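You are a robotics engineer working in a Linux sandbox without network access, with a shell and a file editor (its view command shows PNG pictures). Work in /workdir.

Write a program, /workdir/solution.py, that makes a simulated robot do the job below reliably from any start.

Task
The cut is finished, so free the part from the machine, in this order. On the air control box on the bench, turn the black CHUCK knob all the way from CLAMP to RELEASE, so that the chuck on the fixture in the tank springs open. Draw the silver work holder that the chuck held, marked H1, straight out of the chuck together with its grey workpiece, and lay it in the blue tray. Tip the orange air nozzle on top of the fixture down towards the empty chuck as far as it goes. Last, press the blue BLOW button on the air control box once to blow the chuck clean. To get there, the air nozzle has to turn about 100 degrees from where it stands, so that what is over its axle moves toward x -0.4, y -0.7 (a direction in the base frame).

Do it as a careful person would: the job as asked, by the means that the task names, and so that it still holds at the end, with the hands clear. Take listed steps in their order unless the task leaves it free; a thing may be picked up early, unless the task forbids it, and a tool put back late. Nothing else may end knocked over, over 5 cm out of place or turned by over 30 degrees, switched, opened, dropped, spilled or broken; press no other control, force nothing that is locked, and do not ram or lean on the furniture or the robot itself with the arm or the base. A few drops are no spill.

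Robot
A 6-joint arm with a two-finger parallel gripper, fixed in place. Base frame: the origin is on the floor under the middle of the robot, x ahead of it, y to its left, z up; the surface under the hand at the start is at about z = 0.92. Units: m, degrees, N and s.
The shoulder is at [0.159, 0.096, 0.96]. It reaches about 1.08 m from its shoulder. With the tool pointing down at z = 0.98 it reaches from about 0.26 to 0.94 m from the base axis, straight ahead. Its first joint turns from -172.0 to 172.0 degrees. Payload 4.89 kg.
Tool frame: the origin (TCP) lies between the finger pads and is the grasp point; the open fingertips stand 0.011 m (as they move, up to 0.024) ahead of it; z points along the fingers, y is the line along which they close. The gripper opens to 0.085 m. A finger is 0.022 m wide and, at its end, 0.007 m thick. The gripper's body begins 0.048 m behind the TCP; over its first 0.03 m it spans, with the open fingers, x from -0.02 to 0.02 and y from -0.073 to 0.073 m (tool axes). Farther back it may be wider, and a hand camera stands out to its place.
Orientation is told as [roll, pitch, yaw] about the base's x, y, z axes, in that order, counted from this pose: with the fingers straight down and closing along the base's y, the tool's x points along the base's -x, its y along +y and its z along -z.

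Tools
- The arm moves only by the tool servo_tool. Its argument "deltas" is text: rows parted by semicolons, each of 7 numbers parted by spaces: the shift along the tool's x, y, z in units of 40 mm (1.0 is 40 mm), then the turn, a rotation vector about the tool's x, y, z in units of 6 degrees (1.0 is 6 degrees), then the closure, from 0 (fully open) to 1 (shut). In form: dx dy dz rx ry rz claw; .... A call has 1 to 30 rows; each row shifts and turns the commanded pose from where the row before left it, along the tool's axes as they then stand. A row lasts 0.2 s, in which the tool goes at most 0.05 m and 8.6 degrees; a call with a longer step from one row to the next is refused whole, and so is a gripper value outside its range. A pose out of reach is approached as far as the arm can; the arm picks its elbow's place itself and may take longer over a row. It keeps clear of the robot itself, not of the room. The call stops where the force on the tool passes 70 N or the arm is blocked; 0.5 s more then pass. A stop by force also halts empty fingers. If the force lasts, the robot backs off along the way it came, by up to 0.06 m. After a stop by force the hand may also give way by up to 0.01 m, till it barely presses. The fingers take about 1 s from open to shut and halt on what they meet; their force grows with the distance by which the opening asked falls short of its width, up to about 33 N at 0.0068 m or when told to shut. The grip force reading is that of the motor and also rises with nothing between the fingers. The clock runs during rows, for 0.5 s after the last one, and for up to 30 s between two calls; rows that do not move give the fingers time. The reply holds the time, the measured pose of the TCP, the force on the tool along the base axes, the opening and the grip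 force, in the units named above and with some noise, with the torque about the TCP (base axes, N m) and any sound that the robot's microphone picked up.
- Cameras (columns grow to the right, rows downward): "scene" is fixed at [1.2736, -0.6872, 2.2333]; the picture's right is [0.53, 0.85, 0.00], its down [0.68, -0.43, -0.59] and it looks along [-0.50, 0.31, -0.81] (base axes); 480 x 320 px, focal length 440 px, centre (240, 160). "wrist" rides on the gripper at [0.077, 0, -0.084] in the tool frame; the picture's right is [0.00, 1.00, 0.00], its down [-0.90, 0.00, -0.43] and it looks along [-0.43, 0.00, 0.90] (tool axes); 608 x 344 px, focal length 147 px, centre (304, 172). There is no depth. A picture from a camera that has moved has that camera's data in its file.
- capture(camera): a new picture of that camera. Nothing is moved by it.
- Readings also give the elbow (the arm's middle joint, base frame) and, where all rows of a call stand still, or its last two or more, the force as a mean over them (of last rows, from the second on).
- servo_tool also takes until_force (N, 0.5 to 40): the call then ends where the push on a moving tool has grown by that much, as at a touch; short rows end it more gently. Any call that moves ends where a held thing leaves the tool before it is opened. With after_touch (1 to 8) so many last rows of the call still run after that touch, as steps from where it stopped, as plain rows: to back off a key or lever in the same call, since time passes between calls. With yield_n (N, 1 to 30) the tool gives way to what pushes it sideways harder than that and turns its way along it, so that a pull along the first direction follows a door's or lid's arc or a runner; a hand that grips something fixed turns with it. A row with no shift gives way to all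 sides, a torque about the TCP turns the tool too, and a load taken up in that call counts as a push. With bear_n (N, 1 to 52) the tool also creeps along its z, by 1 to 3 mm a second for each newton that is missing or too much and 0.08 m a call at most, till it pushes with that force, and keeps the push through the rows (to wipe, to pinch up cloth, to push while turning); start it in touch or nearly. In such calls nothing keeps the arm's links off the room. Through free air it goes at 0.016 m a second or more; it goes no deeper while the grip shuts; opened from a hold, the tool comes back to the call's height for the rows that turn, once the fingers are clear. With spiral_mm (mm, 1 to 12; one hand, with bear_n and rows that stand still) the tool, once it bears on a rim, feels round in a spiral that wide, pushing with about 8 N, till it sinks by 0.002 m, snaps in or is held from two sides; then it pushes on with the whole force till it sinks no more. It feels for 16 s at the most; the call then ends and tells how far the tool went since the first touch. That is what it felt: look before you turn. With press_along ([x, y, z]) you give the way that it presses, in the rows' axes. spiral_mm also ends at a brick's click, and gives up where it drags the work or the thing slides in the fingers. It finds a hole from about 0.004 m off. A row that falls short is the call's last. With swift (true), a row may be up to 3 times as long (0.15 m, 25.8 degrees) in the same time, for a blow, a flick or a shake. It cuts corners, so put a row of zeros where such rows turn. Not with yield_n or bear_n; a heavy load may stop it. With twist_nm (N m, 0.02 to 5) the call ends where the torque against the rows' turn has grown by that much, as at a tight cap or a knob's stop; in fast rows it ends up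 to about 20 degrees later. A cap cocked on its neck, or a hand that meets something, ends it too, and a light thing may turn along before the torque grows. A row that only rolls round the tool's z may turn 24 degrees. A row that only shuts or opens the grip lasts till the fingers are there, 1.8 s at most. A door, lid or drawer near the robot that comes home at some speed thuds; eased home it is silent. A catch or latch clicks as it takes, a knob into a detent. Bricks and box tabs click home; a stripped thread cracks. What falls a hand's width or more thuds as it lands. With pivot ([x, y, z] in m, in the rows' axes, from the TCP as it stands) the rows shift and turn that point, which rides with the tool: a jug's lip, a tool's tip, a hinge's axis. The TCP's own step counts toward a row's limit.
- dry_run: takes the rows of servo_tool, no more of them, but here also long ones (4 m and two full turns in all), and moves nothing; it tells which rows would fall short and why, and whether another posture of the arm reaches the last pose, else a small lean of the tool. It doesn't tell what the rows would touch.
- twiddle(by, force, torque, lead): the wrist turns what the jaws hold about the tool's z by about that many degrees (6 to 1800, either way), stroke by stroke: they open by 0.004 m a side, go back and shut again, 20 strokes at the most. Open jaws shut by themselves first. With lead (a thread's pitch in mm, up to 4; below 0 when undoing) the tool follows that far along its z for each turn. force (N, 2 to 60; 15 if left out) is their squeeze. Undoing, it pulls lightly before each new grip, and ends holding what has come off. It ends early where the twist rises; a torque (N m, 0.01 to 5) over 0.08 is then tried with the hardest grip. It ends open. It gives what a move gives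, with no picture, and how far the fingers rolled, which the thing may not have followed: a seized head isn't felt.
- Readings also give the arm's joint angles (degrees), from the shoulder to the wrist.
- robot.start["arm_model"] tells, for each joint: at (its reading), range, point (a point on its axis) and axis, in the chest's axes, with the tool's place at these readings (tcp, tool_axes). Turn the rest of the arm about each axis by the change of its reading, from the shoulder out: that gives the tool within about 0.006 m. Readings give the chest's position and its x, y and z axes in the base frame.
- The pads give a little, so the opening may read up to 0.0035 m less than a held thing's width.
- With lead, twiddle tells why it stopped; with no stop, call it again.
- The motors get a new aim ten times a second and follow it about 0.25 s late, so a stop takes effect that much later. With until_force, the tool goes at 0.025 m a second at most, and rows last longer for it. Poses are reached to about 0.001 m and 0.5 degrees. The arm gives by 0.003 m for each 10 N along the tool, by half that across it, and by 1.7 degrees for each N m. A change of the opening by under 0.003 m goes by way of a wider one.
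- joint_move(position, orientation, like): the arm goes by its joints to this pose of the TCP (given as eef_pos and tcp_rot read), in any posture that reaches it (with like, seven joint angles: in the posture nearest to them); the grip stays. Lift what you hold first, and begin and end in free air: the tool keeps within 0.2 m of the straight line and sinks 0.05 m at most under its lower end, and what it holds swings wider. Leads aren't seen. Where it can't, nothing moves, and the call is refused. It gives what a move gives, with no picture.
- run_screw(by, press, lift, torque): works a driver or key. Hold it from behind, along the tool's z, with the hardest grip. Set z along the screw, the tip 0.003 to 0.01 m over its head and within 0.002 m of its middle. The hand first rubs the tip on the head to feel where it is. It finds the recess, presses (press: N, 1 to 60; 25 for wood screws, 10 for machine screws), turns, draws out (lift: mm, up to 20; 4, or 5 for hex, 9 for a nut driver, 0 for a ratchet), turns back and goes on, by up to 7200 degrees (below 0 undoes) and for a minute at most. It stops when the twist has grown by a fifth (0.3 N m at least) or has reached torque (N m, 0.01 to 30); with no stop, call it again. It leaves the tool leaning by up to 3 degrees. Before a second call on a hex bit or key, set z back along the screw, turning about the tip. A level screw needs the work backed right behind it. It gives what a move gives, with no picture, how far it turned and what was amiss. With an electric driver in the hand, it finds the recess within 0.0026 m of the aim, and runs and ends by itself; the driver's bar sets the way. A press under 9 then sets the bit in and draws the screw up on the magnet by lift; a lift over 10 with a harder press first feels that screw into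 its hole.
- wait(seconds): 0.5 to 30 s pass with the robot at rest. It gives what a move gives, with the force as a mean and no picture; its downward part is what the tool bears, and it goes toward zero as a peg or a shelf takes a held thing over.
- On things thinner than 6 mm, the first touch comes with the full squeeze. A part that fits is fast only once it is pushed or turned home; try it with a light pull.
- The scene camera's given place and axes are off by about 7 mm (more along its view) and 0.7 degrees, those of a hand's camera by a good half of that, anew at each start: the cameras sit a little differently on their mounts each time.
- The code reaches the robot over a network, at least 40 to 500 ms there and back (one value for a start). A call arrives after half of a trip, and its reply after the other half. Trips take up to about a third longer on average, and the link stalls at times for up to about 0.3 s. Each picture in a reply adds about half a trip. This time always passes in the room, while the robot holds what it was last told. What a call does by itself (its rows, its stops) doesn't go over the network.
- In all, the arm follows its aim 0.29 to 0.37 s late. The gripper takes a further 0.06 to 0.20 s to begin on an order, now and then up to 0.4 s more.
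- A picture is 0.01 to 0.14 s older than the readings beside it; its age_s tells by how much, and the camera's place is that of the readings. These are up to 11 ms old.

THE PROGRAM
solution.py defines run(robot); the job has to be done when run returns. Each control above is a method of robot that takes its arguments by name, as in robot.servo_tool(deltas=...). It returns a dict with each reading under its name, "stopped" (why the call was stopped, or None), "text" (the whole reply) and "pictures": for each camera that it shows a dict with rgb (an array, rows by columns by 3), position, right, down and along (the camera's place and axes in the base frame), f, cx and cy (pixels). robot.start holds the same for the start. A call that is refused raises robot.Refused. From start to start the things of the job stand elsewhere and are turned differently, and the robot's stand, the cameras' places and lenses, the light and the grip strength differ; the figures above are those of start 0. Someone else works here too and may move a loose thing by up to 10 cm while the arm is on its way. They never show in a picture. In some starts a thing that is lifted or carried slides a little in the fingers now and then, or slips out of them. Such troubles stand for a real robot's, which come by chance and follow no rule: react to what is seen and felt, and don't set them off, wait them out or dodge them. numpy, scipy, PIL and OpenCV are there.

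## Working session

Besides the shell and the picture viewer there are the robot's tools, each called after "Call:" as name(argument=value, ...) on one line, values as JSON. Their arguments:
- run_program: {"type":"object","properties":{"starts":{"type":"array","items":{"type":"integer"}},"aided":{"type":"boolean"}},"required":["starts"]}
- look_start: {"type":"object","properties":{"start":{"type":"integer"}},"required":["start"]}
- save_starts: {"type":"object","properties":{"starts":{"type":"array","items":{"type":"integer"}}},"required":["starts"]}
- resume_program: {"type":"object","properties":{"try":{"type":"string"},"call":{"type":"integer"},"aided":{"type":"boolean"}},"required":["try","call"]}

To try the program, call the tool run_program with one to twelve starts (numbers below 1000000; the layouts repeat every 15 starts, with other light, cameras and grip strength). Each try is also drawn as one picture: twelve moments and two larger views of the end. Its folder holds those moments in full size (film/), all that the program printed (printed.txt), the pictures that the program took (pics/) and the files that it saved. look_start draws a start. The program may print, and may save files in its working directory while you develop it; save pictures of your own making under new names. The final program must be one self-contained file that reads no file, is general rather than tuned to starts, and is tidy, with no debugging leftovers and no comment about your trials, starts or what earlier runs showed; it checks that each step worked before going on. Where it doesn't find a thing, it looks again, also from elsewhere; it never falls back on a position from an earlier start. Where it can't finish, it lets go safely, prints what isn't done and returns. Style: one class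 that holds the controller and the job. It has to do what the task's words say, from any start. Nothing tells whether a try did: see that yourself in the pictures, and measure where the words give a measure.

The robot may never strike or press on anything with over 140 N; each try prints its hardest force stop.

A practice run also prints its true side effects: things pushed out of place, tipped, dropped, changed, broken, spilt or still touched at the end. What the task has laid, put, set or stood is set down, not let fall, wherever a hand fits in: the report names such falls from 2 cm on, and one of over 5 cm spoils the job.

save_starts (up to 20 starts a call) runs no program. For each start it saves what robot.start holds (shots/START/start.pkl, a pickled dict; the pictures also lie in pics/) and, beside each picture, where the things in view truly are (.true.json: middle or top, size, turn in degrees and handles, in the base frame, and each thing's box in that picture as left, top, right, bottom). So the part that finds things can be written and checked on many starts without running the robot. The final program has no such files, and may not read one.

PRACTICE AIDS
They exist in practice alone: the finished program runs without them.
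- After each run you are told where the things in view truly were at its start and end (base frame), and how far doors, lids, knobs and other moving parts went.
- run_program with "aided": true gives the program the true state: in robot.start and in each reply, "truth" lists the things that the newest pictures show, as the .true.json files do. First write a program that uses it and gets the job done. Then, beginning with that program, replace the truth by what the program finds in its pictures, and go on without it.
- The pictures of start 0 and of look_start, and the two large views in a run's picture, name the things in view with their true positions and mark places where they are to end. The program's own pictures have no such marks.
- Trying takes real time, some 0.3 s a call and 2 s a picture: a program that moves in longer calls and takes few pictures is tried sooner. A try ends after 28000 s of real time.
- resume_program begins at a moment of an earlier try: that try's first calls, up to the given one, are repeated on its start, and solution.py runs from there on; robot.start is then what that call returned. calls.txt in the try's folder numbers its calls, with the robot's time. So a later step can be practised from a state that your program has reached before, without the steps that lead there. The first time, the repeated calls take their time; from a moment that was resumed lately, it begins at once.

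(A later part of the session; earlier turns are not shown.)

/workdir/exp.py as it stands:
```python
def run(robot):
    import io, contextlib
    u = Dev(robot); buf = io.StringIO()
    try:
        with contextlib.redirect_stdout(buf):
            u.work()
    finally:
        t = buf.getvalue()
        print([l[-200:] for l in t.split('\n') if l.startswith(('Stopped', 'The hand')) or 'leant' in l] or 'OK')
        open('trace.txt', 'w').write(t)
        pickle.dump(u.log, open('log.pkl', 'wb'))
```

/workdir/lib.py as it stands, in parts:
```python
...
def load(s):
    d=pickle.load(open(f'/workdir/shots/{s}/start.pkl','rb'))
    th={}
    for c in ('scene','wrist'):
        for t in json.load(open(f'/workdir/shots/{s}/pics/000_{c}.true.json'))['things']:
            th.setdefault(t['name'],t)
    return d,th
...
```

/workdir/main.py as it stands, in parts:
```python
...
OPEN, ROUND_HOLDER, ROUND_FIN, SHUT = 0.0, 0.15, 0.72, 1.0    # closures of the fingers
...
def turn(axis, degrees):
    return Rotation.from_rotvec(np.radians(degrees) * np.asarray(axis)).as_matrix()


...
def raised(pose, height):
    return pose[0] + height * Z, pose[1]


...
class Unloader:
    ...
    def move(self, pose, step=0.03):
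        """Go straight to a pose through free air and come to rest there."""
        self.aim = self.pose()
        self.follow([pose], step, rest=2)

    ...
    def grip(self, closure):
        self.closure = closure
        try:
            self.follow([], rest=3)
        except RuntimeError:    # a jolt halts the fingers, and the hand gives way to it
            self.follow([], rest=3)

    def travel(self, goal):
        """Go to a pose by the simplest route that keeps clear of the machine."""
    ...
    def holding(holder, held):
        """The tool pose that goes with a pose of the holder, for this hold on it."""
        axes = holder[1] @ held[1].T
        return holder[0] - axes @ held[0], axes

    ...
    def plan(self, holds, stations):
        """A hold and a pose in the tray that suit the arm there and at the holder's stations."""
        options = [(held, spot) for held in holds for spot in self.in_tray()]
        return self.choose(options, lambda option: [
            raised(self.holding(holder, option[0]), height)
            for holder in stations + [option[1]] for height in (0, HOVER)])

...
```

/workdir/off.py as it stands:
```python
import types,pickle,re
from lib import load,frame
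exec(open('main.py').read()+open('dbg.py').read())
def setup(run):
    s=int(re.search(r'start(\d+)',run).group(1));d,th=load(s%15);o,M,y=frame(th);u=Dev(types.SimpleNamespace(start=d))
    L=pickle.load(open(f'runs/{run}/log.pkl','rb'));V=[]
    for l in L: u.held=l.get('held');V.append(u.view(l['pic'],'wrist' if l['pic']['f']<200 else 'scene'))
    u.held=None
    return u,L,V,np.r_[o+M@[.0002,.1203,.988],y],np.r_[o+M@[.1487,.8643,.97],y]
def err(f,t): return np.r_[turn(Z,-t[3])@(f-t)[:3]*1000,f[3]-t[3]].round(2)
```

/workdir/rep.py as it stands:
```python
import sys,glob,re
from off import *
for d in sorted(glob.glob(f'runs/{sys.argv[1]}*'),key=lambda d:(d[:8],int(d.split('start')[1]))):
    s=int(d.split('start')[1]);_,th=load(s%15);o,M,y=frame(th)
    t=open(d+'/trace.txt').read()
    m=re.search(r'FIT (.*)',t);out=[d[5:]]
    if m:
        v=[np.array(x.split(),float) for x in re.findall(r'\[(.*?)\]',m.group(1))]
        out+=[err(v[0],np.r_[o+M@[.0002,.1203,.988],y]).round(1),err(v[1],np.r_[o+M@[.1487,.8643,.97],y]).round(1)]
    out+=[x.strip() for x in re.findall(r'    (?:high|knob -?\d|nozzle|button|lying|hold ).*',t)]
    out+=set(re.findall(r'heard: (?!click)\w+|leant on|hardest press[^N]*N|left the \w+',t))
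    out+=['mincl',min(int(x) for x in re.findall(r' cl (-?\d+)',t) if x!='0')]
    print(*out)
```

Call:
run_program(starts=[148,143,140,136,149,142,137,135,146,141])

```text
start 148: the program ran to its end; ended at 218 s after 74 calls; force stops 0; side effects: none; picture: runs/016_start148/film.png
truly, at the start (base frame, m): chuck valve middle [0.806, 0.671, 0.982], turned to 90.0 degrees (shut 0.0, open 90.0); work holder middle [0.656, -0.193, 0.915], turned -146.0 degrees; finished parts tray top [0.559, 0.404, 0.923], turned 99.0 degrees; air nozzle middle [0.663, -0.079, 0.994], turned to 0.0 degrees (shut 0.0, open 100.0); blow button middle [0.797, 0.606, 0.977], slid to -0.0 (shut 0.0, open 0.005)
truly, at the end (base frame, m): chuck valve middle [0.805, 0.673, 0.982], turned to -0.0 degrees (shut 0.0, open 90.0); work holder middle [0.563, 0.429, 0.949], turned -80.0 degrees; finished parts tray top [0.559, 0.404, 0.923], turned 99.0 degrees; air nozzle middle [0.653, -0.081, 0.981], turned to 100.0 degrees (shut 0.0, open 100.0); blow button middle [0.797, 0.606, 0.977], slid to -0.0 (shut 0.0, open 0.005); metal workpiece middle [0.575, 0.353, 0.949], turned -80.0 degrees; finished parts tray middle [0.559, 0.404, 0.935], turned 99.0 degrees
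truly, parts that move: chuck valve turns from 0 (shut) to 90 (open) degrees: 90 at the start, -0 to 90 on the way, -0 at the end; air nozzle turns from 0 (shut) to 100 (open) degrees: 0 at the start, 0 to 100 on the way, 100 at the end; blow button slides from 0 (shut) to 5 (open) mm: -0 at the start, -0 to 4.7 on the way, -0 at the end; chuck turns from 0 (shut) to 360 (open) degrees: -0 at the start, -0 to -0 on the way, 0 at the end; clamp screw turns from 0 (shut) to 180 (open) degrees: 0 at the start, 0 to 0 on the way, 0 at the end; air supply valve turns from 0 (shut) to 90 (open) degrees: 90 at the start, 90 to 90 on the way, 90 at the end; tank door slides from 0 (shut) to 270 (open) mm: 270 at the start, 270 to 270 on the way, 270 at the end
OK

start 143: the program ran to its end; ended at 211 s after 76 calls; force stops 0; side effects: none; picture: runs/016_start143/film.png
truly, at the start (base frame, m): chuck valve middle [1.044, -0.095, 0.982], turned to 90.0 degrees (shut 0.0, open 90.0); work holder middle [0.327, -0.6, 0.915], turned 169.0 degrees; finished parts tray top [0.631, -0.229, 0.923], turned -43.0 degrees; air nozzle middle [0.413, -0.525, 0.994], turned to 0.0 degrees (shut 0.0, open 100.0); blow button middle [0.992, -0.135, 0.977], slid to -0.0 (shut 0.0, open 0.005)
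truly, at the end (base frame, m): chuck valve middle [1.044, -0.093, 0.982], turned to -0.0 degrees (shut 0.0, open 90.0); work holder middle [0.655, -0.256, 0.949], turned 137.0 degrees; finished parts tray top [0.631, -0.229, 0.923], turned -43.0 degrees; air nozzle middle [0.405, -0.518, 0.981], turned to 100.0 degrees (shut 0.0, open 100.0); blow button middle [0.992, -0.135, 0.977], slid to -0.0 (shut 0.0, open 0.005); metal workpiece middle [0.599, -0.203, 0.949], turned 137.0 degrees; finished parts tray middle [0.631, -0.229, 0.935], turned -43.0 degrees
truly, parts that move: chuck valve turns from 0 (shut) to 90 (open) degrees: 90 at the start, -0 to 90 on the way, -0 at the end; air nozzle turns from 0 (shut) to 100 (open) degrees: 0 at the start, 0 to 100 on the way, 100 at the end; blow button slides from 0 (shut) to 5 (open) mm: -0 at the start, -0 to 4.2 on the way, -0 at the end; chuck turns from 0 (shut) to 360 (open) degrees: -0 at the start, -0 to -0 on the way, -0 at the end; clamp screw turns from 0 (shut) to 180 (open) degrees: 0 at the start, 0 to 0 on the way, 0 at the end; air supply valve turns from 0 (shut) to 90 (open) degrees: 90 at the start, 90 to 90 on the way, 90 at the end; tank door slides from 0 (shut) to 270 (open) mm: 270 at the start, 270 to 270 on the way, 270 at the end; probe head slides from 0 (shut) to 75 (open) mm: 0 at the start, 0 to 0 on the way, 0 at the end
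OK

start 140: the program ran to its end; ended at 227 s after 77 calls; force stops 0; side effects: none; picture: runs/016_start140/film.png
truly, at the start (base frame, m): chuck valve middle [0.856, 0.621, 0.982], turned to 90.0 degrees (shut 0.0, open 90.0); work holder middle [0.706, -0.243, 0.915], turned -146.0 degrees; finished parts tray top [0.551, 0.511, 0.923], turned 75.0 degrees; air nozzle middle [0.713, -0.129, 0.994], turned to 0.0 degrees (shut 0.0, open 100.0); blow button middle [0.847, 0.556, 0.977], slid to -0.0 (shut 0.0, open 0.005)
truly, at the end (base frame, m): chuck valve middle [0.855, 0.622, 0.982], turned to -0.0 degrees (shut 0.0, open 90.0); work holder middle [0.526, 0.485, 0.949], turned 77.0 degrees; air nozzle middle [0.703, -0.131, 0.981], turned to 100.0 degrees (shut 0.0, open 100.0); blow button middle [0.847, 0.556, 0.977], slid to -0.0 (shut 0.0, open 0.005); finished parts tray middle [0.551, 0.511, 0.935], turned 75.0 degrees; metal workpiece middle [0.546, 0.56, 0.949], turned 76.0 degrees
truly, parts that move: chuck valve turns from 0 (shut) to 90 (open) degrees: 90 at the start, -0 to 90 on the way, -0 at the end; air nozzle turns from 0 (shut) to 100 (open) degrees: 0 at the start, 0 to 100 on the way, 100 at the end; blow button slides from 0 (shut) to 5 (open) mm: -0 at the start, -0 to 4.3 on the way, -0 at the end; chuck turns from 0 (shut) to 360 (open) degrees: -0 at the start, -0 to -0 on the way, 0 at the end; clamp screw turns from 0 (shut) to 180 (open) degrees: 0 at the start, 0 to 0 on the way, 0 at the end; air supply valve turns from 0 (shut) to 90 (open) degrees: 90 at the start, 90 to 90 on the way, 90 at the end; top drawer slides from 0 (shut) to 420 (open) mm: 0 at the start, 0 to 0 on the way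, 0 at the end; second drawer slides from 0 (shut) to 420 (open) mm: 0 at the start, 0 to 0 on the way, 0 at the end
OK

start 136: the program ran to its end; ended at 240 s after 77 calls; force stops 0; side effects: none; picture: runs/016_start136/film.png
truly, at the start (base frame, m): chuck valve middle [1.045, -0.166, 0.982], turned to 90.0 degrees (shut 0.0, open 90.0); work holder middle [0.327, -0.671, 0.915], turned 169.0 degrees; finished parts tray top [0.731, -0.041, 0.923], turned 145.0 degrees; air nozzle middle [0.413, -0.595, 0.994], turned to 0.0 degrees (shut 0.0, open 100.0); blow button middle [0.992, -0.205, 0.977], slid to -0.0 (shut 0.0, open 0.005); finished parts tray middle [0.731, -0.041, 0.935], turned 145.0 degrees
truly, at the end (base frame, m): chuck valve middle [1.045, -0.164, 0.982], turned to -0.0 degrees (shut 0.0, open 90.0); work holder middle [0.705, -0.029, 0.949], turned -37.0 degrees; air nozzle middle [0.405, -0.589, 0.981], turned to 100.0 degrees (shut 0.0, open 100.0); blow button middle [0.992, -0.205, 0.977], slid to -0.0 (shut 0.0, open 0.005); metal workpiece middle [0.767, -0.075, 0.949], turned -37.0 degrees; finished parts tray middle [0.731, -0.041, 0.935], turned 145.0 degrees
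truly, parts that move: chuck valve turns from 0 (shut) to 90 (open) degrees: 90 at the start, -0 to 90 on the way, -0 at the end; air nozzle turns from 0 (shut) to 100 (open) degrees: 0 at the start, 0 to 100 on the way, 100 at the end; blow button slides from 0 (shut) to 5 (open) mm: -0 at the start, -0 to 4.1 on the way, -0 at the end; chuck turns from 0 (shut) to 360 (open) degrees: -0 at the start, -0 to -0 on the way, -0 at the end; clamp screw turns from 0 (shut) to 180 (open) degrees: 0 at the start, 0 to 0 on the way, 0 at the end; air supply valve turns from 0 (shut) to 90 (open) degrees: 90 at the start, 90 to 90 on the way, 90 at the end; tank door slides from 0 (shut) to 270 (open) mm: 270 at the start, 270 to 270 on the way, 270 at the end
OK

start 149: the program ran to its end; ended at 228 s after 81 calls; force stops 0; side effects: none; picture: runs/016_start149/film.png
truly, at the start (base frame, m): chuck valve middle [1.044, -0.095, 0.982], turned to 90.0 degrees (shut 0.0, open 90.0); work holder middle [0.327, -0.6, 0.915], turned 169.0 degrees; finished parts tray top [0.783, 0.073, 0.923], turned 106.0 degrees; air nozzle middle [0.413, -0.525, 0.994], turned to 0.0 degrees (shut 0.0, open 100.0); blow button middle [0.992, -0.135, 0.977], slid to -0.0 (shut 0.0, open 0.005)
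truly, at the end (base frame, m): chuck valve middle [1.044, -0.093, 0.982], turned to -0.0 degrees (shut 0.0, open 90.0); work holder middle [0.772, 0.105, 0.949], turned -74.0 degrees; finished parts tray top [0.783, 0.073, 0.923], turned 106.0 degrees; air nozzle middle [0.405, -0.518, 0.981], turned to 100.0 degrees (shut 0.0, open 100.0); blow button middle [0.992, -0.135, 0.977], slid to -0.0 (shut 0.0, open 0.005); metal workpiece middle [0.794, 0.031, 0.949], turned -74.0 degrees; finished parts tray middle [0.783, 0.073, 0.935], turned 106.0 degrees
truly, parts that move: chuck valve turns from 0 (shut) to 90 (open) degrees: 90 at the start, 0 to 90 on the way, -0 at the end; air nozzle turns from 0 (shut) to 100 (open) degrees: 0 at the start, 0 to 100 on the way, 100 at the end; blow button slides from 0 (shut) to 5 (open) mm: -0 at the start, -0 to 4.5 on the way, -0 at the end; chuck turns from 0 (shut) to 360 (open) degrees: -0 at the start, -0 to -0 on the way, 0 at the end; clamp screw turns from 0 (shut) to 180 (open) degrees: 0 at the start, 0 to 0 on the way, 0 at the end; air supply valve turns from 0 (shut) to 90 (open) degrees: 90 at the start, 90 to 90 on the way, 90 at the end; tank door slides from 0 (shut) to 270 (open) mm: 270 at the start, 270 to 270 on the way, 270 at the end; top drawer slides from 0 (shut) to 420 (open) mm: 0 at the start, 0 to 0 on the way, 0 at the end
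OK

start 142: the program ran to its end; ended at 222 s after 75 calls; force stops 0; side effects: none; picture: runs/016_start142/film.png
truly, at the start (base frame, m): chuck valve middle [0.166, 0.974, 0.982], turned to 90.0 degrees (shut 0.0, open 90.0); work holder middle [0.671, 0.257, 0.915], turned -101.0 degrees; finished parts tray top [0.166, 0.527, 0.923], turned -159.0 degrees; air nozzle middle [0.595, 0.342, 0.994], turned to 0.0 degrees (shut 0.0, open 100.0); blow button middle [0.205, 0.921, 0.977], slid to -0.0 (shut 0.0, open 0.005); chuck middle [0.641, 0.287, 0.915], turned to -0.0 degrees (shut 0.0, open 360.0); finished parts tray middle [0.166, 0.527, 0.935], turned -159.0 degrees
truly, at the end (base frame, m): chuck valve middle [0.164, 0.974, 0.982], turned to -0.0 degrees (shut 0.0, open 90.0); work holder middle [0.124, 0.545, 0.949], turned 24.0 degrees; finished parts tray top [0.166, 0.527, 0.923], turned -159.0 degrees; air nozzle middle [0.589, 0.334, 0.981], turned to 100.0 degrees (shut 0.0, open 100.0); blow button middle [0.205, 0.921, 0.977], slid to -0.0 (shut 0.0, open 0.005); metal workpiece middle [0.196, 0.573, 0.949], turned 24.0 degrees; finished parts tray middle [0.166, 0.527, 0.935], turned -159.0 degrees
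truly, parts that move: chuck valve turns from 0 (shut) to 90 (open) degrees: 90 at the start, -0 to 90 on the way, -0 at the end; air nozzle turns from 0 (shut) to 100 (open) degrees: 0 at the start, 0 to 100 on the way, 100 at the end; blow button slides from 0 (shut) to 5 (open) mm: -0 at the start, -0 to 4.4 on the way, -0 at the end; chuck turns from 0 (shut) to 360 (open) degrees: -0 at the start, -0 to -0 on the way, -0 at the end; clamp screw turns from 0 (shut) to 180 (open) degrees: 0 at the start, 0 to 0 on the way, 0 at the end; air supply valve turns from 0 (shut) to 90 (open) degrees: 90 at the start, 90 to 90 on the way, 90 at the end; tank door slides from 0 (shut) to 270 (open) mm: 270 at the start, 270 to 270 on the way, 270 at the end; top drawer slides from 0 (shut) to 420 (open) mm: 0 at the start, 0 to 0 on the way, 0 at the end
OK

start 137: the program ran to its end; ended at 212 s after 75 calls; force stops 0; side effects: none; picture: runs/016_start137/film.png
truly, at the start (base frame, m): chuck valve middle [0.237, 0.974, 0.982], turned to 90.0 degrees (shut 0.0, open 90.0); work holder middle [0.742, 0.257, 0.915], turned -101.0 degrees; finished parts tray top [0.298, 0.608, 0.923], turned -132.0 degrees; air nozzle middle [0.666, 0.342, 0.994], turned to 0.0 degrees (shut 0.0, open 100.0); blow button middle [0.276, 0.921, 0.977], slid to -0.0 (shut 0.0, open 0.005)
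truly, at the end (base frame, m): chuck valve middle [0.235, 0.974, 0.982], turned to -0.0 degrees (shut 0.0, open 90.0); work holder middle [0.304, 0.649, 0.949], turned -134.0 degrees; finished parts tray top [0.298, 0.608, 0.923], turned -131.0 degrees; air nozzle middle [0.66, 0.334, 0.981], turned to 100.0 degrees (shut 0.0, open 100.0); blow button middle [0.276, 0.921, 0.977], slid to -0.0 (shut 0.0, open 0.005); metal workpiece middle [0.252, 0.591, 0.949], turned -133.0 degrees; finished parts tray middle [0.298, 0.608, 0.935], turned -131.0 degrees
truly, parts that move: chuck valve turns from 0 (shut) to 90 (open) degrees: 90 at the start, -0 to 90 on the way, -0 at the end; air nozzle turns from 0 (shut) to 100 (open) degrees: 0 at the start, 0 to 100 on the way, 100 at the end; blow button slides from 0 (shut) to 5 (open) mm: -0 at the start, -0 to 4.1 on the way, -0 at the end; chuck turns from 0 (shut) to 360 (open) degrees: -0 at the start, -0 to -0 on the way, -0 at the end; clamp screw turns from 0 (shut) to 180 (open) degrees: 0 at the start, 0 to 0 on the way, 0 at the end; air supply valve turns from 0 (shut) to 90 (open) degrees: 90 at the start, 90 to 90 on the way, 90 at the end; tank door slides from 0 (shut) to 270 (open) mm: 270 at the start, 270 to 270 on the way, 270 at the end
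OK

start 135: the program ran to its end; ended at 215 s after 79 calls; force stops 0; side effects: none; picture: runs/016_start135/film.png
truly, at the start (base frame, m): chuck valve middle [0.974, -0.095, 0.982], turned to 90.0 degrees (shut 0.0, open 90.0); work holder middle [0.257, -0.6, 0.915], turned 169.0 degrees; finished parts tray top [0.816, 0.071, 0.923], turned -146.0 degrees; air nozzle middle [0.342, -0.525, 0.994], turned to 0.0 degrees (shut 0.0, open 100.0); chuck middle [0.287, -0.57, 0.915], turned to -0.0 degrees (shut 0.0, open 360.0)
truly, at the end (base frame, m): chuck valve middle [0.974, -0.093, 0.982], turned to -0.0 degrees (shut 0.0, open 90.0); work holder middle [0.787, 0.051, 0.949], turned 34.0 degrees; finished parts tray top [0.816, 0.071, 0.923], turned -146.0 degrees; air nozzle middle [0.334, -0.518, 0.981], turned to 100.0 degrees (shut 0.0, open 100.0); blow button middle [0.921, -0.134, 0.977], slid to -0.0 (shut 0.0, open 0.005); finished parts tray middle [0.816, 0.071, 0.935], turned -146.0 degrees; metal workpiece middle [0.851, 0.094, 0.949], turned 34.0 degrees
truly, parts that move: chuck valve turns from 0 (shut) to 90 (open) degrees: 90 at the start, -0 to 90 on the way, -0 at the end; air nozzle turns from 0 (shut) to 100 (open) degrees: 0 at the start, 0 to 100 on the way, 100 at the end; chuck turns from 0 (shut) to 360 (open) degrees: -0 at the start, -0 to -0 on the way, -0 at the end; clamp screw turns from 0 (shut) to 180 (open) degrees: 0 at the start, 0 to 0 on the way, 0 at the end; air supply valve turns from 0 (shut) to 90 (open) degrees: 90 at the start, 90 to 90 on the way, 90 at the end; blow button slides from 0 (shut) to 5 (open) mm: -0 at the start, -0 to -0 on the way, -0 at the end; tank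 door slides from 0 (shut) to 270 (open) mm: 270 at the start, 270 to 270 on the way, 270 at the end
OK

start 146: the program ran to its end; ended at 227 s after 74 calls; force stops 0; side effects: none; picture: runs/016_start146/film.png
truly, at the start (base frame, m): chuck valve middle [0.856, 0.421, 0.982], turned to 90.0 degrees (shut 0.0, open 90.0); work holder middle [0.706, -0.443, 0.915], turned -146.0 degrees; finished parts tray top [0.614, 0.288, 0.923], turned 117.0 degrees; air nozzle middle [0.713, -0.329, 0.994], turned to 0.0 degrees (shut 0.0, open 100.0); finished parts tray middle [0.614, 0.288, 0.935], turned 117.0 degrees
truly, at the end (base frame, m): chuck valve middle [0.855, 0.422, 0.982], turned to -0.0 degrees (shut 0.0, open 90.0); work holder middle [0.6, 0.318, 0.949], turned -63.0 degrees; air nozzle middle [0.703, -0.331, 0.981], turned to 100.0 degrees (shut 0.0, open 100.0); blow button middle [0.847, 0.356, 0.977], slid to -0.0 (shut 0.0, open 0.005); metal workpiece middle [0.635, 0.249, 0.949], turned -63.0 degrees; finished parts tray middle [0.614, 0.288, 0.935], turned 117.0 degrees; top drawer middle [0.633, 0.282, 0.801], slid to 0.0 (shut 0.0, open 0.42); air supply valve middle [0.856, 0.509, 0.982], turned to 90.0 degrees (shut 0.0, open 90.0)
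truly, parts that move: chuck valve turns from 0 (shut) to 90 (open) degrees: 90 at the start, 0 to 90 on the way, -0 at the end; air nozzle turns from 0 (shut) to 100 (open) degrees: 0 at the start, 0 to 100 on the way, 100 at the end; chuck turns from 0 (shut) to 360 (open) degrees: -0 at the start, -0 to -0 on the way, -0 at the end; clamp screw turns from 0 (shut) to 180 (open) degrees: 0 at the start, 0 to 0 on the way, 0 at the end; air supply valve turns from 0 (shut) to 90 (open) degrees: 90 at the start, 90 to 90 on the way, 90 at the end; blow button slides from 0 (shut) to 5 (open) mm: -0 at the start, -0 to -0 on the way, -0 at the end; tank door slides from 0 (shut) to 270 (open) mm: 270 at the start, 270 to 270 on the way, 270 at the end; top drawer slides from 0 (shut) to 420 (open) mm: 0 at the start, 0 to 0 on the way, 0 at the end
OK

start 141: the program ran to its end; ended at 208 s after 76 calls; force stops 0; side effects: none; picture: runs/016_start141/film.png
truly, at the start (base frame, m): chuck valve middle [0.856, 0.421, 0.982], turned to 90.0 degrees (shut 0.0, open 90.0); work holder middle [0.706, -0.443, 0.915], turned -146.0 degrees; finished parts tray top [0.65, 0.308, 0.923], turned -115.0 degrees; air nozzle middle [0.713, -0.329, 0.994], turned to 0.0 degrees (shut 0.0, open 100.0); blow button middle [0.847, 0.356, 0.977], slid to -0.0 (shut 0.0, open 0.005)
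truly, at the end (base frame, m): chuck valve middle [0.855, 0.422, 0.982], turned to -0.0 degrees (shut 0.0, open 90.0); work holder middle [0.636, 0.275, 0.949], turned 66.0 degrees; finished parts tray top [0.65, 0.308, 0.923], turned -115.0 degrees; blow button middle [0.847, 0.356, 0.977], slid to -0.0 (shut 0.0, open 0.005); metal workpiece middle [0.667, 0.346, 0.949], turned 66.0 degrees; finished parts tray middle [0.65, 0.308, 0.935], turned -115.0 degrees; top drawer middle [0.633, 0.282, 0.801], slid to 0.0 (shut 0.0, open 0.42); air supply valve middle [0.856, 0.509, 0.982], turned to 90.0 degrees (shut 0.0, open 90.0)
truly, parts that move: chuck valve turns from 0 (shut) to 90 (open) degrees: 90 at the start, -0 to 90 on the way, -0 at the end; air nozzle turns from 0 (shut) to 100 (open) degrees: 0 at the start, 0 to 100 on the way, 100 at the end; blow button slides from 0 (shut) to 5 (open) mm: -0 at the start, -0 to 4.5 on the way, -0 at the end; chuck turns from 0 (shut) to 360 (open) degrees: -0 at the start, -0 to -0 on the way, -0 at the end; clamp screw turns from 0 (shut) to 180 (open) degrees: 0 at the start, 0 to 0 on the way, 0 at the end; air supply valve turns from 0 (shut) to 90 (open) degrees: 90 at the start, 90 to 90 on the way, 90 at the end; tank door slides from 0 (shut) to 270 (open) mm: 270 at the start, 270 to 270 on the way, 270 at the end; probe head slides from 0 (shut) to 75 (open) mm: 0 at the start, 0 to 0 on the way, 0 at the end
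OK
```

```bash
cd /workdir && python3 rep.py 016; for r in 148 143 140 136 149; do echo $r; grep -B2 -A1 -m1 "click" runs/016_start$r/trace.txt | cut -c1-130; done; grep -A26 "    knob" runs/016_start142/trace.txt | tail -20| cut -c1-150; grep -c click runs/016*/trace.txt | tr '\n' ' '
```

```text
016_start135 [-0.7  0.7 -0.6  0.2] [-0.2 -0.1  0.   0.1] knob 90 89 91 high 0.0013 True lying [0.826 0.077] 123 room 0.014 nozzle 96 mincl 17
016_start136 [-0.4  2.4  0.1  0.3] [-0.2  1.1  0.2  0.1] knob 88 88 91 high 0.0055 True lying [ 0.742 -0.056] 54 room 0.010 nozzle 97 mincl 17
016_start137 [ 0.1  0.9 -1.7 -0.2] [ 0.1 -0.1 -0.8  0. ] knob 92 93 91 high -0.0005 True lying [0.273 0.615] -42 room 0.015 nozzle 98 mincl 16
016_start140 [ 0.4  0.7 -1.  -0.1] [ 0.3 -0.5 -0.3  0.1] knob 89 87 88 high 0.0088 True lying [0.537 0.529] 165 room 0.014 nozzle 97 mincl 17
016_start141 [-1.   1.3 -0.4  0.2] [-0.5  0.   0.6  0.1] knob 88 88 89 high 0.0017 True lying [0.655 0.318] 156 room 0.016 nozzle 97 mincl 13
016_start142 [-0.6  0.8  0.   0. ] [-0.6 -0.4  0.1  0. ] knob 91 92 89 high 0.0017 True lying [0.168 0.562] 111 room 0.013 nozzle 98 mincl 15
016_start143 [-0.1  1.2 -1.5  0.2] [ 0.9  0.2 -1.   0.1] knob 89 89 89 high -0.0005 True lying [ 0.622 -0.224] -132 room 0.016 nozzle 97 mincl 15
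016_start146 [-0.6  1.1 -0.7 -0. ] [-0.3  0.   0.3 -0.1] knob 89 89 91 high 0.0005 True lying [0.62  0.279] 27 room 0.017 nozzle 97 mincl 11
016_start148 [-0.4  1.3 -1.3 -0.1] [ 0.   0.5 -0.6 -0.1] knob 88 88 90 high 0.0008 True lying [0.57  0.385] 9 room 0.007 nozzle 98 mincl 17
016_start149 [-0.3  0.5 -0.2  0.1] [ 0.1 -0.4 -0.4  0. ] knob 88 88 92 high 0.0014 True lying [0.784 0.059] 18 room 0.014 nozzle 98 mincl 16
148
81.5 [-9.2, -3.7, 38.9] e [0.2, -0.9, 0.1] 0.8 lean 50 cl 0 F [-0.7, -2.2, 0.2] Tz 0.1 w 0.0114 29.6
86.5 [-11.4, 0.0, 41.0] e [2.9, 1.9, -2.3] 1.3 lean 42 cl 21 F [12.6, 12.6, -3.3] Tz -0.03 w 0.0145 29.9
89.3 [-15.3, -4.4, 45.0] e [-0.5, 2.5, 1.7] 0.7 lean 40 cl 17 F [1.7, 8.9, 2.4] Tz 0.07 w 0.0115 30.0 heard: click
91.5 [-15.3, -4.4, 45.0] e [-0.5, 2.5, 1.7] 0.8 lean 40 cl 0 F [0.1, 0.3, 0.0] Tz 0.02 w 0.0242 0.0
143
79.5 [-9.8, -0.3, 34.3] e [0.3, -0.1, -0.7] 0.5 lean 50 cl 0 F [0.3, 1.1, 0.0] Tz 0.08 w 0.0089 26.4
84.0 [-8.3, -0.8, 39.2] e [1.4, 2.4, -3.3] 0.8 lean 36 cl 30 F [3.3, 4.4, -8.3] Tz -0.22 w 0.0142 26.3
86.8 [-8.5, -4.8, 42.4] e [0.2, 2.6, -0.6] 1.0 lean 35 cl 18 F [5.2, 9.0, -5.8] Tz -0.44 w 0.0163 26.4 heard: click
89.5 [-8.4, -4.5, 42.6] e [0.3, 2.8, -0.4] 1.2 lean 35 cl 0 F [0.0, 0.0, -0.0] Tz -0.02 w 0.0239 0.1
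140
79.2 [-10.4, -3.2, 38.6] e [0.0, 0.0, 0.1] 0.6 lean 50 cl 0 F [0.1, -0.2, 0.1] Tz 0.17 w 0.0111 26.6
83.8 [-10.2, -3.2, 40.3] e [0.9, 1.5, -1.9] 0.9 lean 44 cl 32 F [5.6, 4.7, -3.7] Tz -0.17 w 0.0132 26.8
86.2 [-12.4, -7.7, 42.4] e [0.4, 2.1, -1.0] 0.8 lean 45 cl 18 F [5.3, 9.6, -1.0] Tz -0.16 w 0.0146 26.2 heard: click
88.7 [-12.4, -7.7, 42.4] e [0.4, 2.1, -1.0] 0.9 lean 45 cl 0 F [0.2, 0.1, 0.1] Tz 0.0 w 0.024 0.0
136
85.3 [-10.0, -0.6, 35.1] e [-0.1, -0.8, -0.1] 0.1 lean 50 cl 0 F [-0.5, -1.8, -0.1] Tz -0.08 w 0.0089 44.6
90.3 [-7.0, -4.4, 37.6] e [1.9, 0.9, -3.9] 1.4 lean 42 cl 30 F [6.7, 1.9, -9.0] Tz -0.2 w 0.013 44.8
92.6 [-7.4, -5.5, 38.5] e [2.1, 4.6, -4.3] 15.0 lean 45 cl 25 F [0.7, 0.1, -3.0] Tz -0.4 w 0.0143 45.1 heard: click stopped in row
94.5 [-7.3, -6.1, 38.5] e [0.1, -0.6, 0.0] 1.1 lean 43 cl 0 F [0.4, 0.6, -0.3] Tz -0.02 w 0.0236 0.1
149
80.8 [-10.0, 0.3, 33.9] e [0.0, 0.0, -0.1] 0.1 lean 50 cl 0 F [0.1, 0.2, 0.2] Tz 0.19 w 0.0088 44.3
85.6 [-7.5, -1.3, 38.4] e [2.2, 2.0, -4.0] 1.2 lean 36 cl 31 F [12.0, 5.2, -10.4] Tz -0.18 w 0.0138 43.7
87.6 [-7.4, -2.5, 39.7] e [1.3, 4.8, -3.3] 13.8 lean 35 cl 19 F [0.1, 4.0, -3.3] Tz -0.24 w 0.0137 44.1 heard: click stopped in ro
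90.0 [-7.1, -2.5, 40.0] e [0.3, -0.0, 0.3] 0.5 lean 35 cl 0 F [0.3, -0.2, -0.2] Tz 0.0 w 0.0242 0.1
127.0 [0.6, -235.9, 40.1] e [0.6, 0.1, 0.1] 0.2 lean 0 cl 85 F [-0.2, 0.0, -7.0] Tz -0.01 w 0.0499 21.6
135.4 [-147.1, 452.5, 72.0] e [-2.2, -0.3, -1.0] 0.1 lean 0 cl 78 F [0.2, 0.4, -7.7] Tz -0.02 w 0.0499 21.5
137.1 [-144.5, 453.2, 34.0] e [0.4, 0.3, 1.0] 0.1 lean 0 cl 91 F [0.2, 0.2, -7.6] Tz 0.0 w 0.0499 21.2
    pic 10
    tray [ 0.1657  0.5261  0.95   21.    ]
142.2 [-144.9, 453.5, -35.1] e [0.1, 0.7, 21.9] 0.2 lean 0 cl 0 F [-0.7, 0.1, -5.4] Tz 0.0 w 0.0499 22.2 stopped in row 20: touch
143.9 [-145.0, 453.2, -35.3] e [-0.1, -0.4, 2.8] 0.2 lean 0 cl 24 F [-0.1, 2.6, 1.1] Tz 0.01 w 0.0499 21.3
    high 0.0017 True
146.6 [-145.0, 453.0, -35.1] e [-0.1, -0.5, 3.0] 0.2 lean 0 cl 0 F [-0.2, -0.4, -0.8] Tz 0.01 w 0.0728 0.1
149.1 [-144.5, 452.7, 71.6] e [0.5, -0.4, -3.3] 0.0 lean 0 cl 116 F [-0.3, 0.0, 0.3] Tz 0.0 w 0.0728 0.1
151.0 [-144.5, 452.7, 71.5] e [0.5, -0.4, -3.4] 0.5 lean 0 cl 0 F [0.2, 0.0, 0.2] Tz 0.0 w 0.0851 0.1
157.8 [-162.1, 477.0, 90.9] e [-0.1, -0.8, 0.9] 0.4 lean 15 cl 92 F [0.3, 0.3, -0.2] Tz 0.02 w 0.0851 0.1
    pic 11
159.8 [-127.2, 428.8, 89.7] e [0.8, 0.3, -0.3] 0.3 lean 15 cl 87 F [0.2, -0.4, -0.1] Tz 0.02 w 0.0851 0.0
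    pic 12
    lying [0.168 0.562] 111 room 0.013
    pic 13
    tray [ 0.1658  0.5265  0.95   21.    ]
168.1 [14.1, 0.3, 106.6] e [-0.5, 0.6, -2.0] 0.2 lean 53 cl 43 F [0.1, -0.0, 0.5] Tz -0.03 w 0.0851 0.1
170.8 [14.2, 0.2, 106.6] e [-0.4, 0.5, -2.0] 0.2 lean 53 cl 0 F [0.1, 0.0, -0.2] Tz 0.0 w 0.0 17.3
runs/016_start135/trace.txt:2 runs/016_start136/trace.txt:2 runs/016_start137/trace.txt:2 runs/016_start140/trace.txt:2 runs/016_start141/trace.txt:2 runs/016_start142/trace.txt:2 runs/016_start143/trace.txt:2 runs/016_start146/trace.txt:2 runs/016_start148/trace.txt:2 runs/016_start149/trace.txt:2 
```

```bash
cd /workdir && cat > inj.py <<'E'
class Dev(Dev):
    injected = False
    def carry_to_tray(self):
        if self.injected: return super().carry_to_tray()
        self.injected = True
        _, spot = self.plan([self.held], [])
        down = self.holding(spot, self.held)
        t = (self.tray[:3] - self.machine[:3]) @ turn(Z, self.machine[3])
        M = turn(Z, self.machine[3])
        if t[1] > .72 and self.machine[3] < -20: shift, h = M @ [0.0, -0.27, 0], 0.06     # bench
        elif t[1] > .66: shift, h = M @ [0.03, -0.22, 0], 0.2                              # bench, from high up
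        elif t[1] > .55: shift, h = spot[1][:, 0] * 0.075, 0.08                            # rim
        else: shift, h = np.zeros(3), 0.11                                                 # tray
        goal = raised((down[0] + shift, down[1]), h)
        self.travel(raised(goal, max(0, .11 - h))); self.move(goal)
        self.grip(0.3); self.grip(SHUT)
        raise RuntimeError("test")
E
cat main.py dbg.py inj.py exp.py > solution.py
```

```text
(no output)
```

Call:
run_program(starts=[0,9,6,2], aided=true)

```text
start 0: the program ran to its end; ended at 293 s after 100 calls; force stops 0; side effects: none; picture: runs/017_start0/film.png
truly, at the start (base frame, m): chuck valve middle [0.974, -0.095, 0.982], turned to 90.0 degrees (shut 0.0, open 90.0); work holder middle [0.257, -0.6, 0.915], turned 169.0 degrees; finished parts tray top [0.816, 0.071, 0.923], turned -146.0 degrees; air nozzle middle [0.342, -0.525, 0.994], turned to 0.0 degrees (shut 0.0, open 100.0); blow button middle [0.921, -0.135, 0.977], slid to -0.0 (shut 0.0, open 0.005)
truly, at the end (base frame, m): chuck valve middle [0.974, -0.093, 0.982], turned to -0.0 degrees (shut 0.0, open 90.0); work holder middle [0.785, 0.048, 0.949], turned 35.0 degrees; finished parts tray top [0.816, 0.071, 0.923], turned -146.0 degrees; air nozzle middle [0.334, -0.518, 0.981], turned to 100.0 degrees (shut 0.0, open 100.0); blow button middle [0.921, -0.135, 0.977], slid to -0.0 (shut 0.0, open 0.005); finished parts tray middle [0.816, 0.071, 0.935], turned -146.0 degrees; metal workpiece middle [0.848, 0.092, 0.949], turned 35.0 degrees
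truly, parts that move: chuck valve turns from 0 (shut) to 90 (open) degrees: 90 at the start, -0 to 90 on the way, -0 at the end; air nozzle turns from 0 (shut) to 100 (open) degrees: 0 at the start, 0 to 100 on the way, 100 at the end; blow button slides from 0 (shut) to 5 (open) mm: -0 at the start, -0 to 4.5 on the way, -0 at the end; chuck turns from 0 (shut) to 360 (open) degrees: -0 at the start, -0 to -0 on the way, -0 at the end; clamp screw turns from 0 (shut) to 180 (open) degrees: 0 at the start, 0 to 0 on the way, 0 at the end; air supply valve turns from 0 (shut) to 90 (open) degrees: 90 at the start, 90 to 90 on the way, 90 at the end; tank door slides from 0 (shut) to 270 (open) mm: 270 at the start, 270 to 270 on the way, 270 at the end
OK

start 9: the program ran to its end; ended at 249 s after 89 calls; force stops 0; side effects: none; picture: runs/017_start9/film.png
truly, at the start (base frame, m): chuck valve middle [0.307, 0.762, 0.982], turned to 90.0 degrees (shut 0.0, open 90.0); work holder middle [0.812, 0.045, 0.915], turned -101.0 degrees; finished parts tray top [0.148, 0.511, 0.923], turned -111.0 degrees; air nozzle middle [0.737, 0.13, 0.994], turned to 0.0 degrees (shut 0.0, open 100.0); blow button middle [0.347, 0.709, 0.977], slid to -0.0 (shut 0.0, open 0.005)
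truly, at the end (base frame, m): chuck valve middle [0.306, 0.762, 0.982], turned to -0.0 degrees (shut 0.0, open 90.0); work holder middle [0.168, 0.544, 0.949], turned -107.0 degrees; finished parts tray top [0.148, 0.51, 0.923], turned -111.0 degrees; air nozzle middle [0.731, 0.122, 0.981], turned to 100.0 degrees (shut 0.0, open 100.0); blow button middle [0.347, 0.709, 0.977], slid to -0.0 (shut 0.0, open 0.005); metal workpiece middle [0.145, 0.471, 0.949], turned -107.0 degrees; finished parts tray middle [0.148, 0.51, 0.935], turned -111.0 degrees; air supply valve middle [0.245, 0.824, 0.982], turned to 90.0 degrees (shut 0.0, open 90.0)
truly, parts that move: chuck valve turns from 0 (shut) to 90 (open) degrees: 90 at the start, -0 to 90 on the way, -0 at the end; air nozzle turns from 0 (shut) to 100 (open) degrees: 0 at the start, 0 to 100 on the way, 100 at the end; blow button slides from 0 (shut) to 5 (open) mm: -0 at the start, -0 to 4.7 on the way, -0 at the end; chuck turns from 0 (shut) to 360 (open) degrees: -0 at the start, -0 to -0 on the way, 0 at the end; clamp screw turns from 0 (shut) to 180 (open) degrees: 0 at the start, 0 to 0 on the way, 0 at the end; air supply valve turns from 0 (shut) to 90 (open) degrees: 90 at the start, 90 to 90 on the way, 90 at the end; tank door slides from 0 (shut) to 270 (open) mm: 270 at the start, 270 to 270 on the way, 270 at the end; top drawer slides from 0 (shut) to 420 (open) mm: 0 at the start, 0 to 0 on the way, 0 at the end
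OK

start 6: the program ran to its end; ended at 209 s after 79 calls; force stops 0; side effects: none; picture: runs/017_start6/film.png
truly, at the start (base frame, m): chuck valve middle [0.856, 0.421, 0.982], turned to 90.0 degrees (shut 0.0, open 90.0); work holder middle [0.706, -0.443, 0.915], turned -146.0 degrees; finished parts tray top [0.65, 0.308, 0.923], turned -115.0 degrees; air nozzle middle [0.713, -0.329, 0.994], turned to 0.0 degrees (shut 0.0, open 100.0); blow button middle [0.847, 0.356, 0.977], slid to -0.0 (shut 0.0, open 0.005)
truly, at the end (base frame, m): chuck valve middle [0.855, 0.422, 0.982], turned to -0.0 degrees (shut 0.0, open 90.0); work holder middle [0.606, 0.29, 0.949], turned -17.0 degrees; finished parts tray top [0.65, 0.308, 0.923], turned -115.0 degrees; air nozzle middle [0.703, -0.331, 0.981], turned to 100.0 degrees (shut 0.0, open 100.0); blow button middle [0.847, 0.356, 0.977], slid to -0.0 (shut 0.0, open 0.005); metal workpiece middle [0.629, 0.364, 0.949], turned -17.0 degrees; finished parts tray middle [0.65, 0.308, 0.935], turned -115.0 degrees; top drawer middle [0.633, 0.282, 0.801], slid to 0.0 (shut 0.0, open 0.42); air supply valve middle [0.856, 0.509, 0.982], turned to 90.0 degrees (shut 0.0, open 90.0)
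truly, parts that move: chuck valve turns from 0 (shut) to 90 (open) degrees: 90 at the start, -0 to 90 on the way, -0 at the end; air nozzle turns from 0 (shut) to 100 (open) degrees: 0 at the start, 0 to 100 on the way, 100 at the end; blow button slides from 0 (shut) to 5 (open) mm: -0 at the start, -0 to 4.2 on the way, -0 at the end; chuck turns from 0 (shut) to 360 (open) degrees: -0 at the start, -0 to -0 on the way, -0 at the end; clamp screw turns from 0 (shut) to 180 (open) degrees: 0 at the start, 0 to 180 on the way, 180 at the end; air supply valve turns from 0 (shut) to 90 (open) degrees: 90 at the start, 90 to 90 on the way, 90 at the end; tank door slides from 0 (shut) to 270 (open) mm: 270 at the start, 270 to 270 on the way, 270 at the end; top drawer slides from 0 (shut) to 420 (open) mm: 0 at the start, 0 to 0 on the way, 0 at the end
OK

start 2: the program ran to its end; ended at 207 s after 76 calls; force stops 0; side effects: none; picture: runs/017_start2/film.png
truly, at the start (base frame, m): chuck valve middle [0.237, 0.974, 0.982], turned to 90.0 degrees (shut 0.0, open 90.0); work holder middle [0.742, 0.257, 0.915], turned -101.0 degrees; finished parts tray top [0.298, 0.608, 0.923], turned -132.0 degrees; air nozzle middle [0.666, 0.342, 0.994], turned to 0.0 degrees (shut 0.0, open 100.0); chuck middle [0.711, 0.287, 0.915], turned to -0.0 degrees (shut 0.0, open 360.0)
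truly, at the end (base frame, m): chuck valve middle [0.235, 0.974, 0.982], turned to -0.0 degrees (shut 0.0, open 90.0); work holder middle [0.306, 0.666, 0.949], turned -120.0 degrees; finished parts tray top [0.298, 0.608, 0.923], turned -131.0 degrees; air nozzle middle [0.66, 0.334, 0.981], turned to 100.0 degrees (shut 0.0, open 100.0); blow button middle [0.276, 0.921, 0.977], slid to -0.0 (shut 0.0, open 0.005); metal workpiece middle [0.269, 0.598, 0.949], turned -120.0 degrees; finished parts tray middle [0.298, 0.608, 0.935], turned -131.0 degrees; top drawer middle [0.177, 0.718, 0.801], slid to 0.0 (shut 0.0, open 0.42)
truly, parts that move: chuck valve turns from 0 (shut) to 90 (open) degrees: 90 at the start, -0 to 90 on the way, -0 at the end; air nozzle turns from 0 (shut) to 100 (open) degrees: 0 at the start, 0 to 100 on the way, 100 at the end; chuck turns from 0 (shut) to 360 (open) degrees: -0 at the start, -0 to -0 on the way, -0 at the end; clamp screw turns from 0 (shut) to 180 (open) degrees: 0 at the start, 0 to 0 on the way, 0 at the end; air supply valve turns from 0 (shut) to 90 (open) degrees: 90 at the start, 90 to 90 on the way, 90 at the end; blow button slides from 0 (shut) to 5 (open) mm: -0 at the start, -0 to -0 on the way, -0 at the end; tank door slides from 0 (shut) to 270 (open) mm: 270 at the start, 270 to 270 on the way, 270 at the end; top drawer slides from 0 (shut) to 420 (open) mm: 0 at the start, 0 to 0 on the way, 0 at the end
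OK
```

```bash
cd /workdir && python3 rep.py 017; grep -h "thud\|left" runs/017*/trace.txt | cut -c90-330; python3 - <<'E'
import pickle,cv2,numpy as np
rows=[]
for s in (0,9,6,2):
    L=pickle.load(open(f'runs/017_start{s}/log.pkl','rb'))
    rows.append(np.hstack([L[i]['pic']['rgb'][:250,74:534] for i in (10,11,len(L)-2)]))
cv2.imwrite('/tmp/a.png',np.vstack(rows)[:,:,::-1])
E
```

```text
017_start0 [-0.4  0.8 -1.2  0.2] [ 0.1  0.1 -0.7  0.2] knob 89 90 89 lying [ 0.619 -0.115] 96 room -0.242 high 0.0063 True lying [0.821 0.073] 126 room 0.020 nozzle 98 mincl 15
017_start2 [-0.8  1.3 -1.1  0.1] [-0.2  0.2  0.  -0. ] knob 91 91 91 lying [0.283 0.626] -27 room 0.019 nozzle 97 heard: thud mincl 17
017_start6 [-0.6  1.5 -0.5  0.2] [-0.4  0.3  0.3  0.2] knob 89 89 89 lying [0.62  0.334] 162 room 0.002 nozzle 97 mincl 11
017_start9 [-0.7  0.5 -1.3  0.2] [-0.2 -0.4 -0.6  0.1] knob 91 88 91 lying [0.323 0.381] -21 room -0.160 high 0.0048 True lying [0.154 0.499] -18 room 0.018 nozzle 97 heard: thud mincl 23
4 w 0.0594 0.0 heard: thud
.01 w 0.0599 0.1 heard: thud
```

View /tmp/a.png

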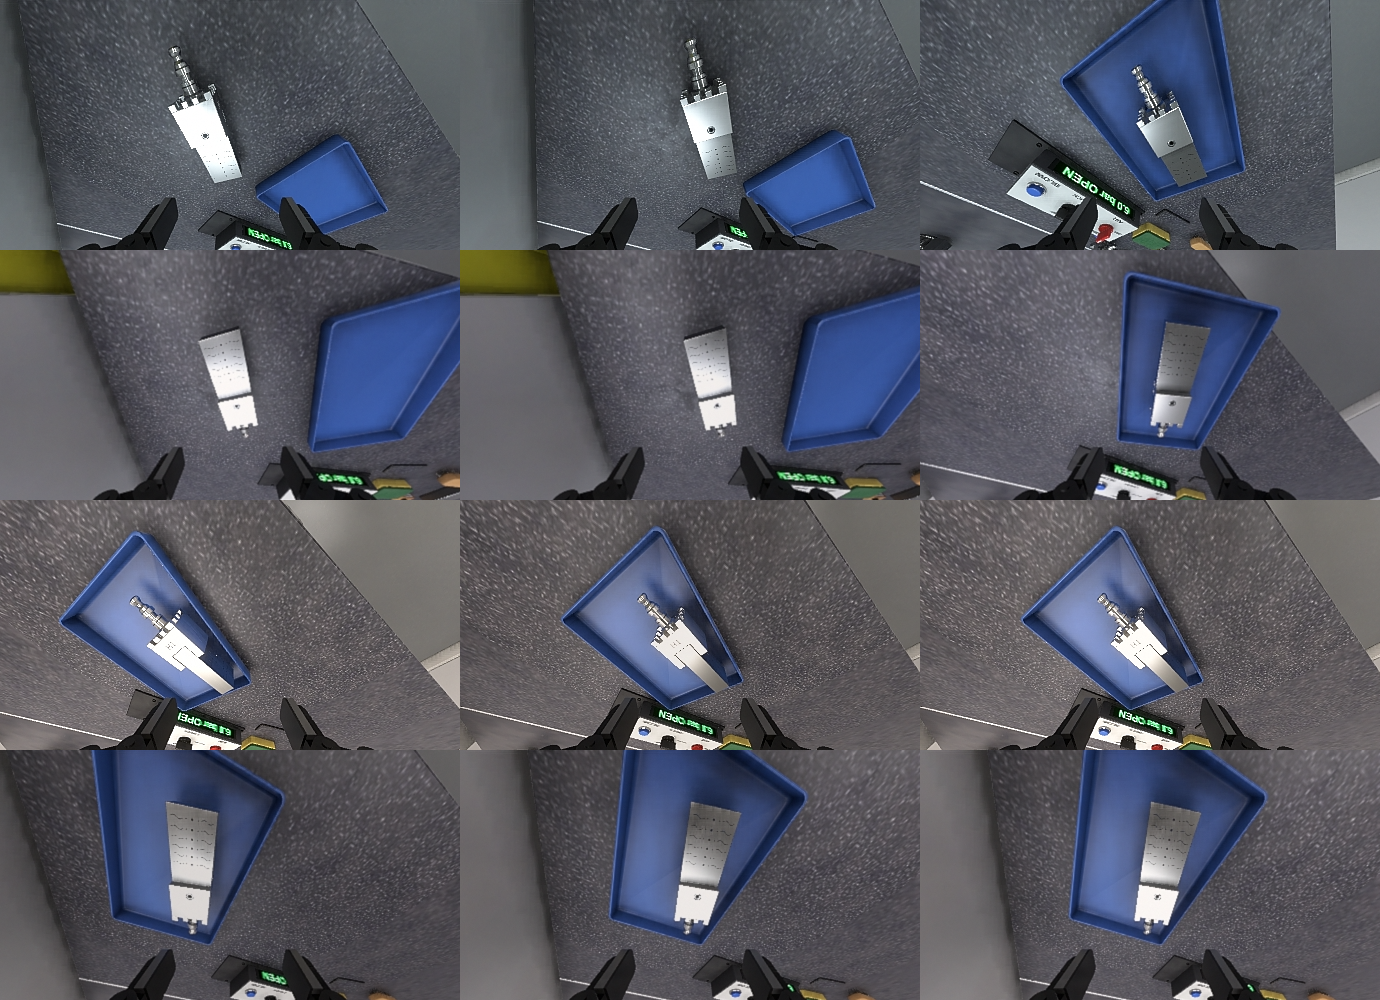

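```bash
cd /workdir && cat > inj.py <<'E'
class Dev(Dev):
    def survey(self):
        super().survey()
        t = (self.tray[:3] - self.machine[:3]) @ turn(Z, self.machine[3])
        d = [0.0, 0.1, 0] if t[1] < .5 else [-0.06, -0.08, 0] if t[0] > -.1 else [0.07, -0.07, 0]
        self.tray = self.tray + np.r_[turn(Z, self.machine[3]) @ d, 20]
E
cat main.py dbg.py inj.py exp.py > solution.py
```

```text
(no output)
```

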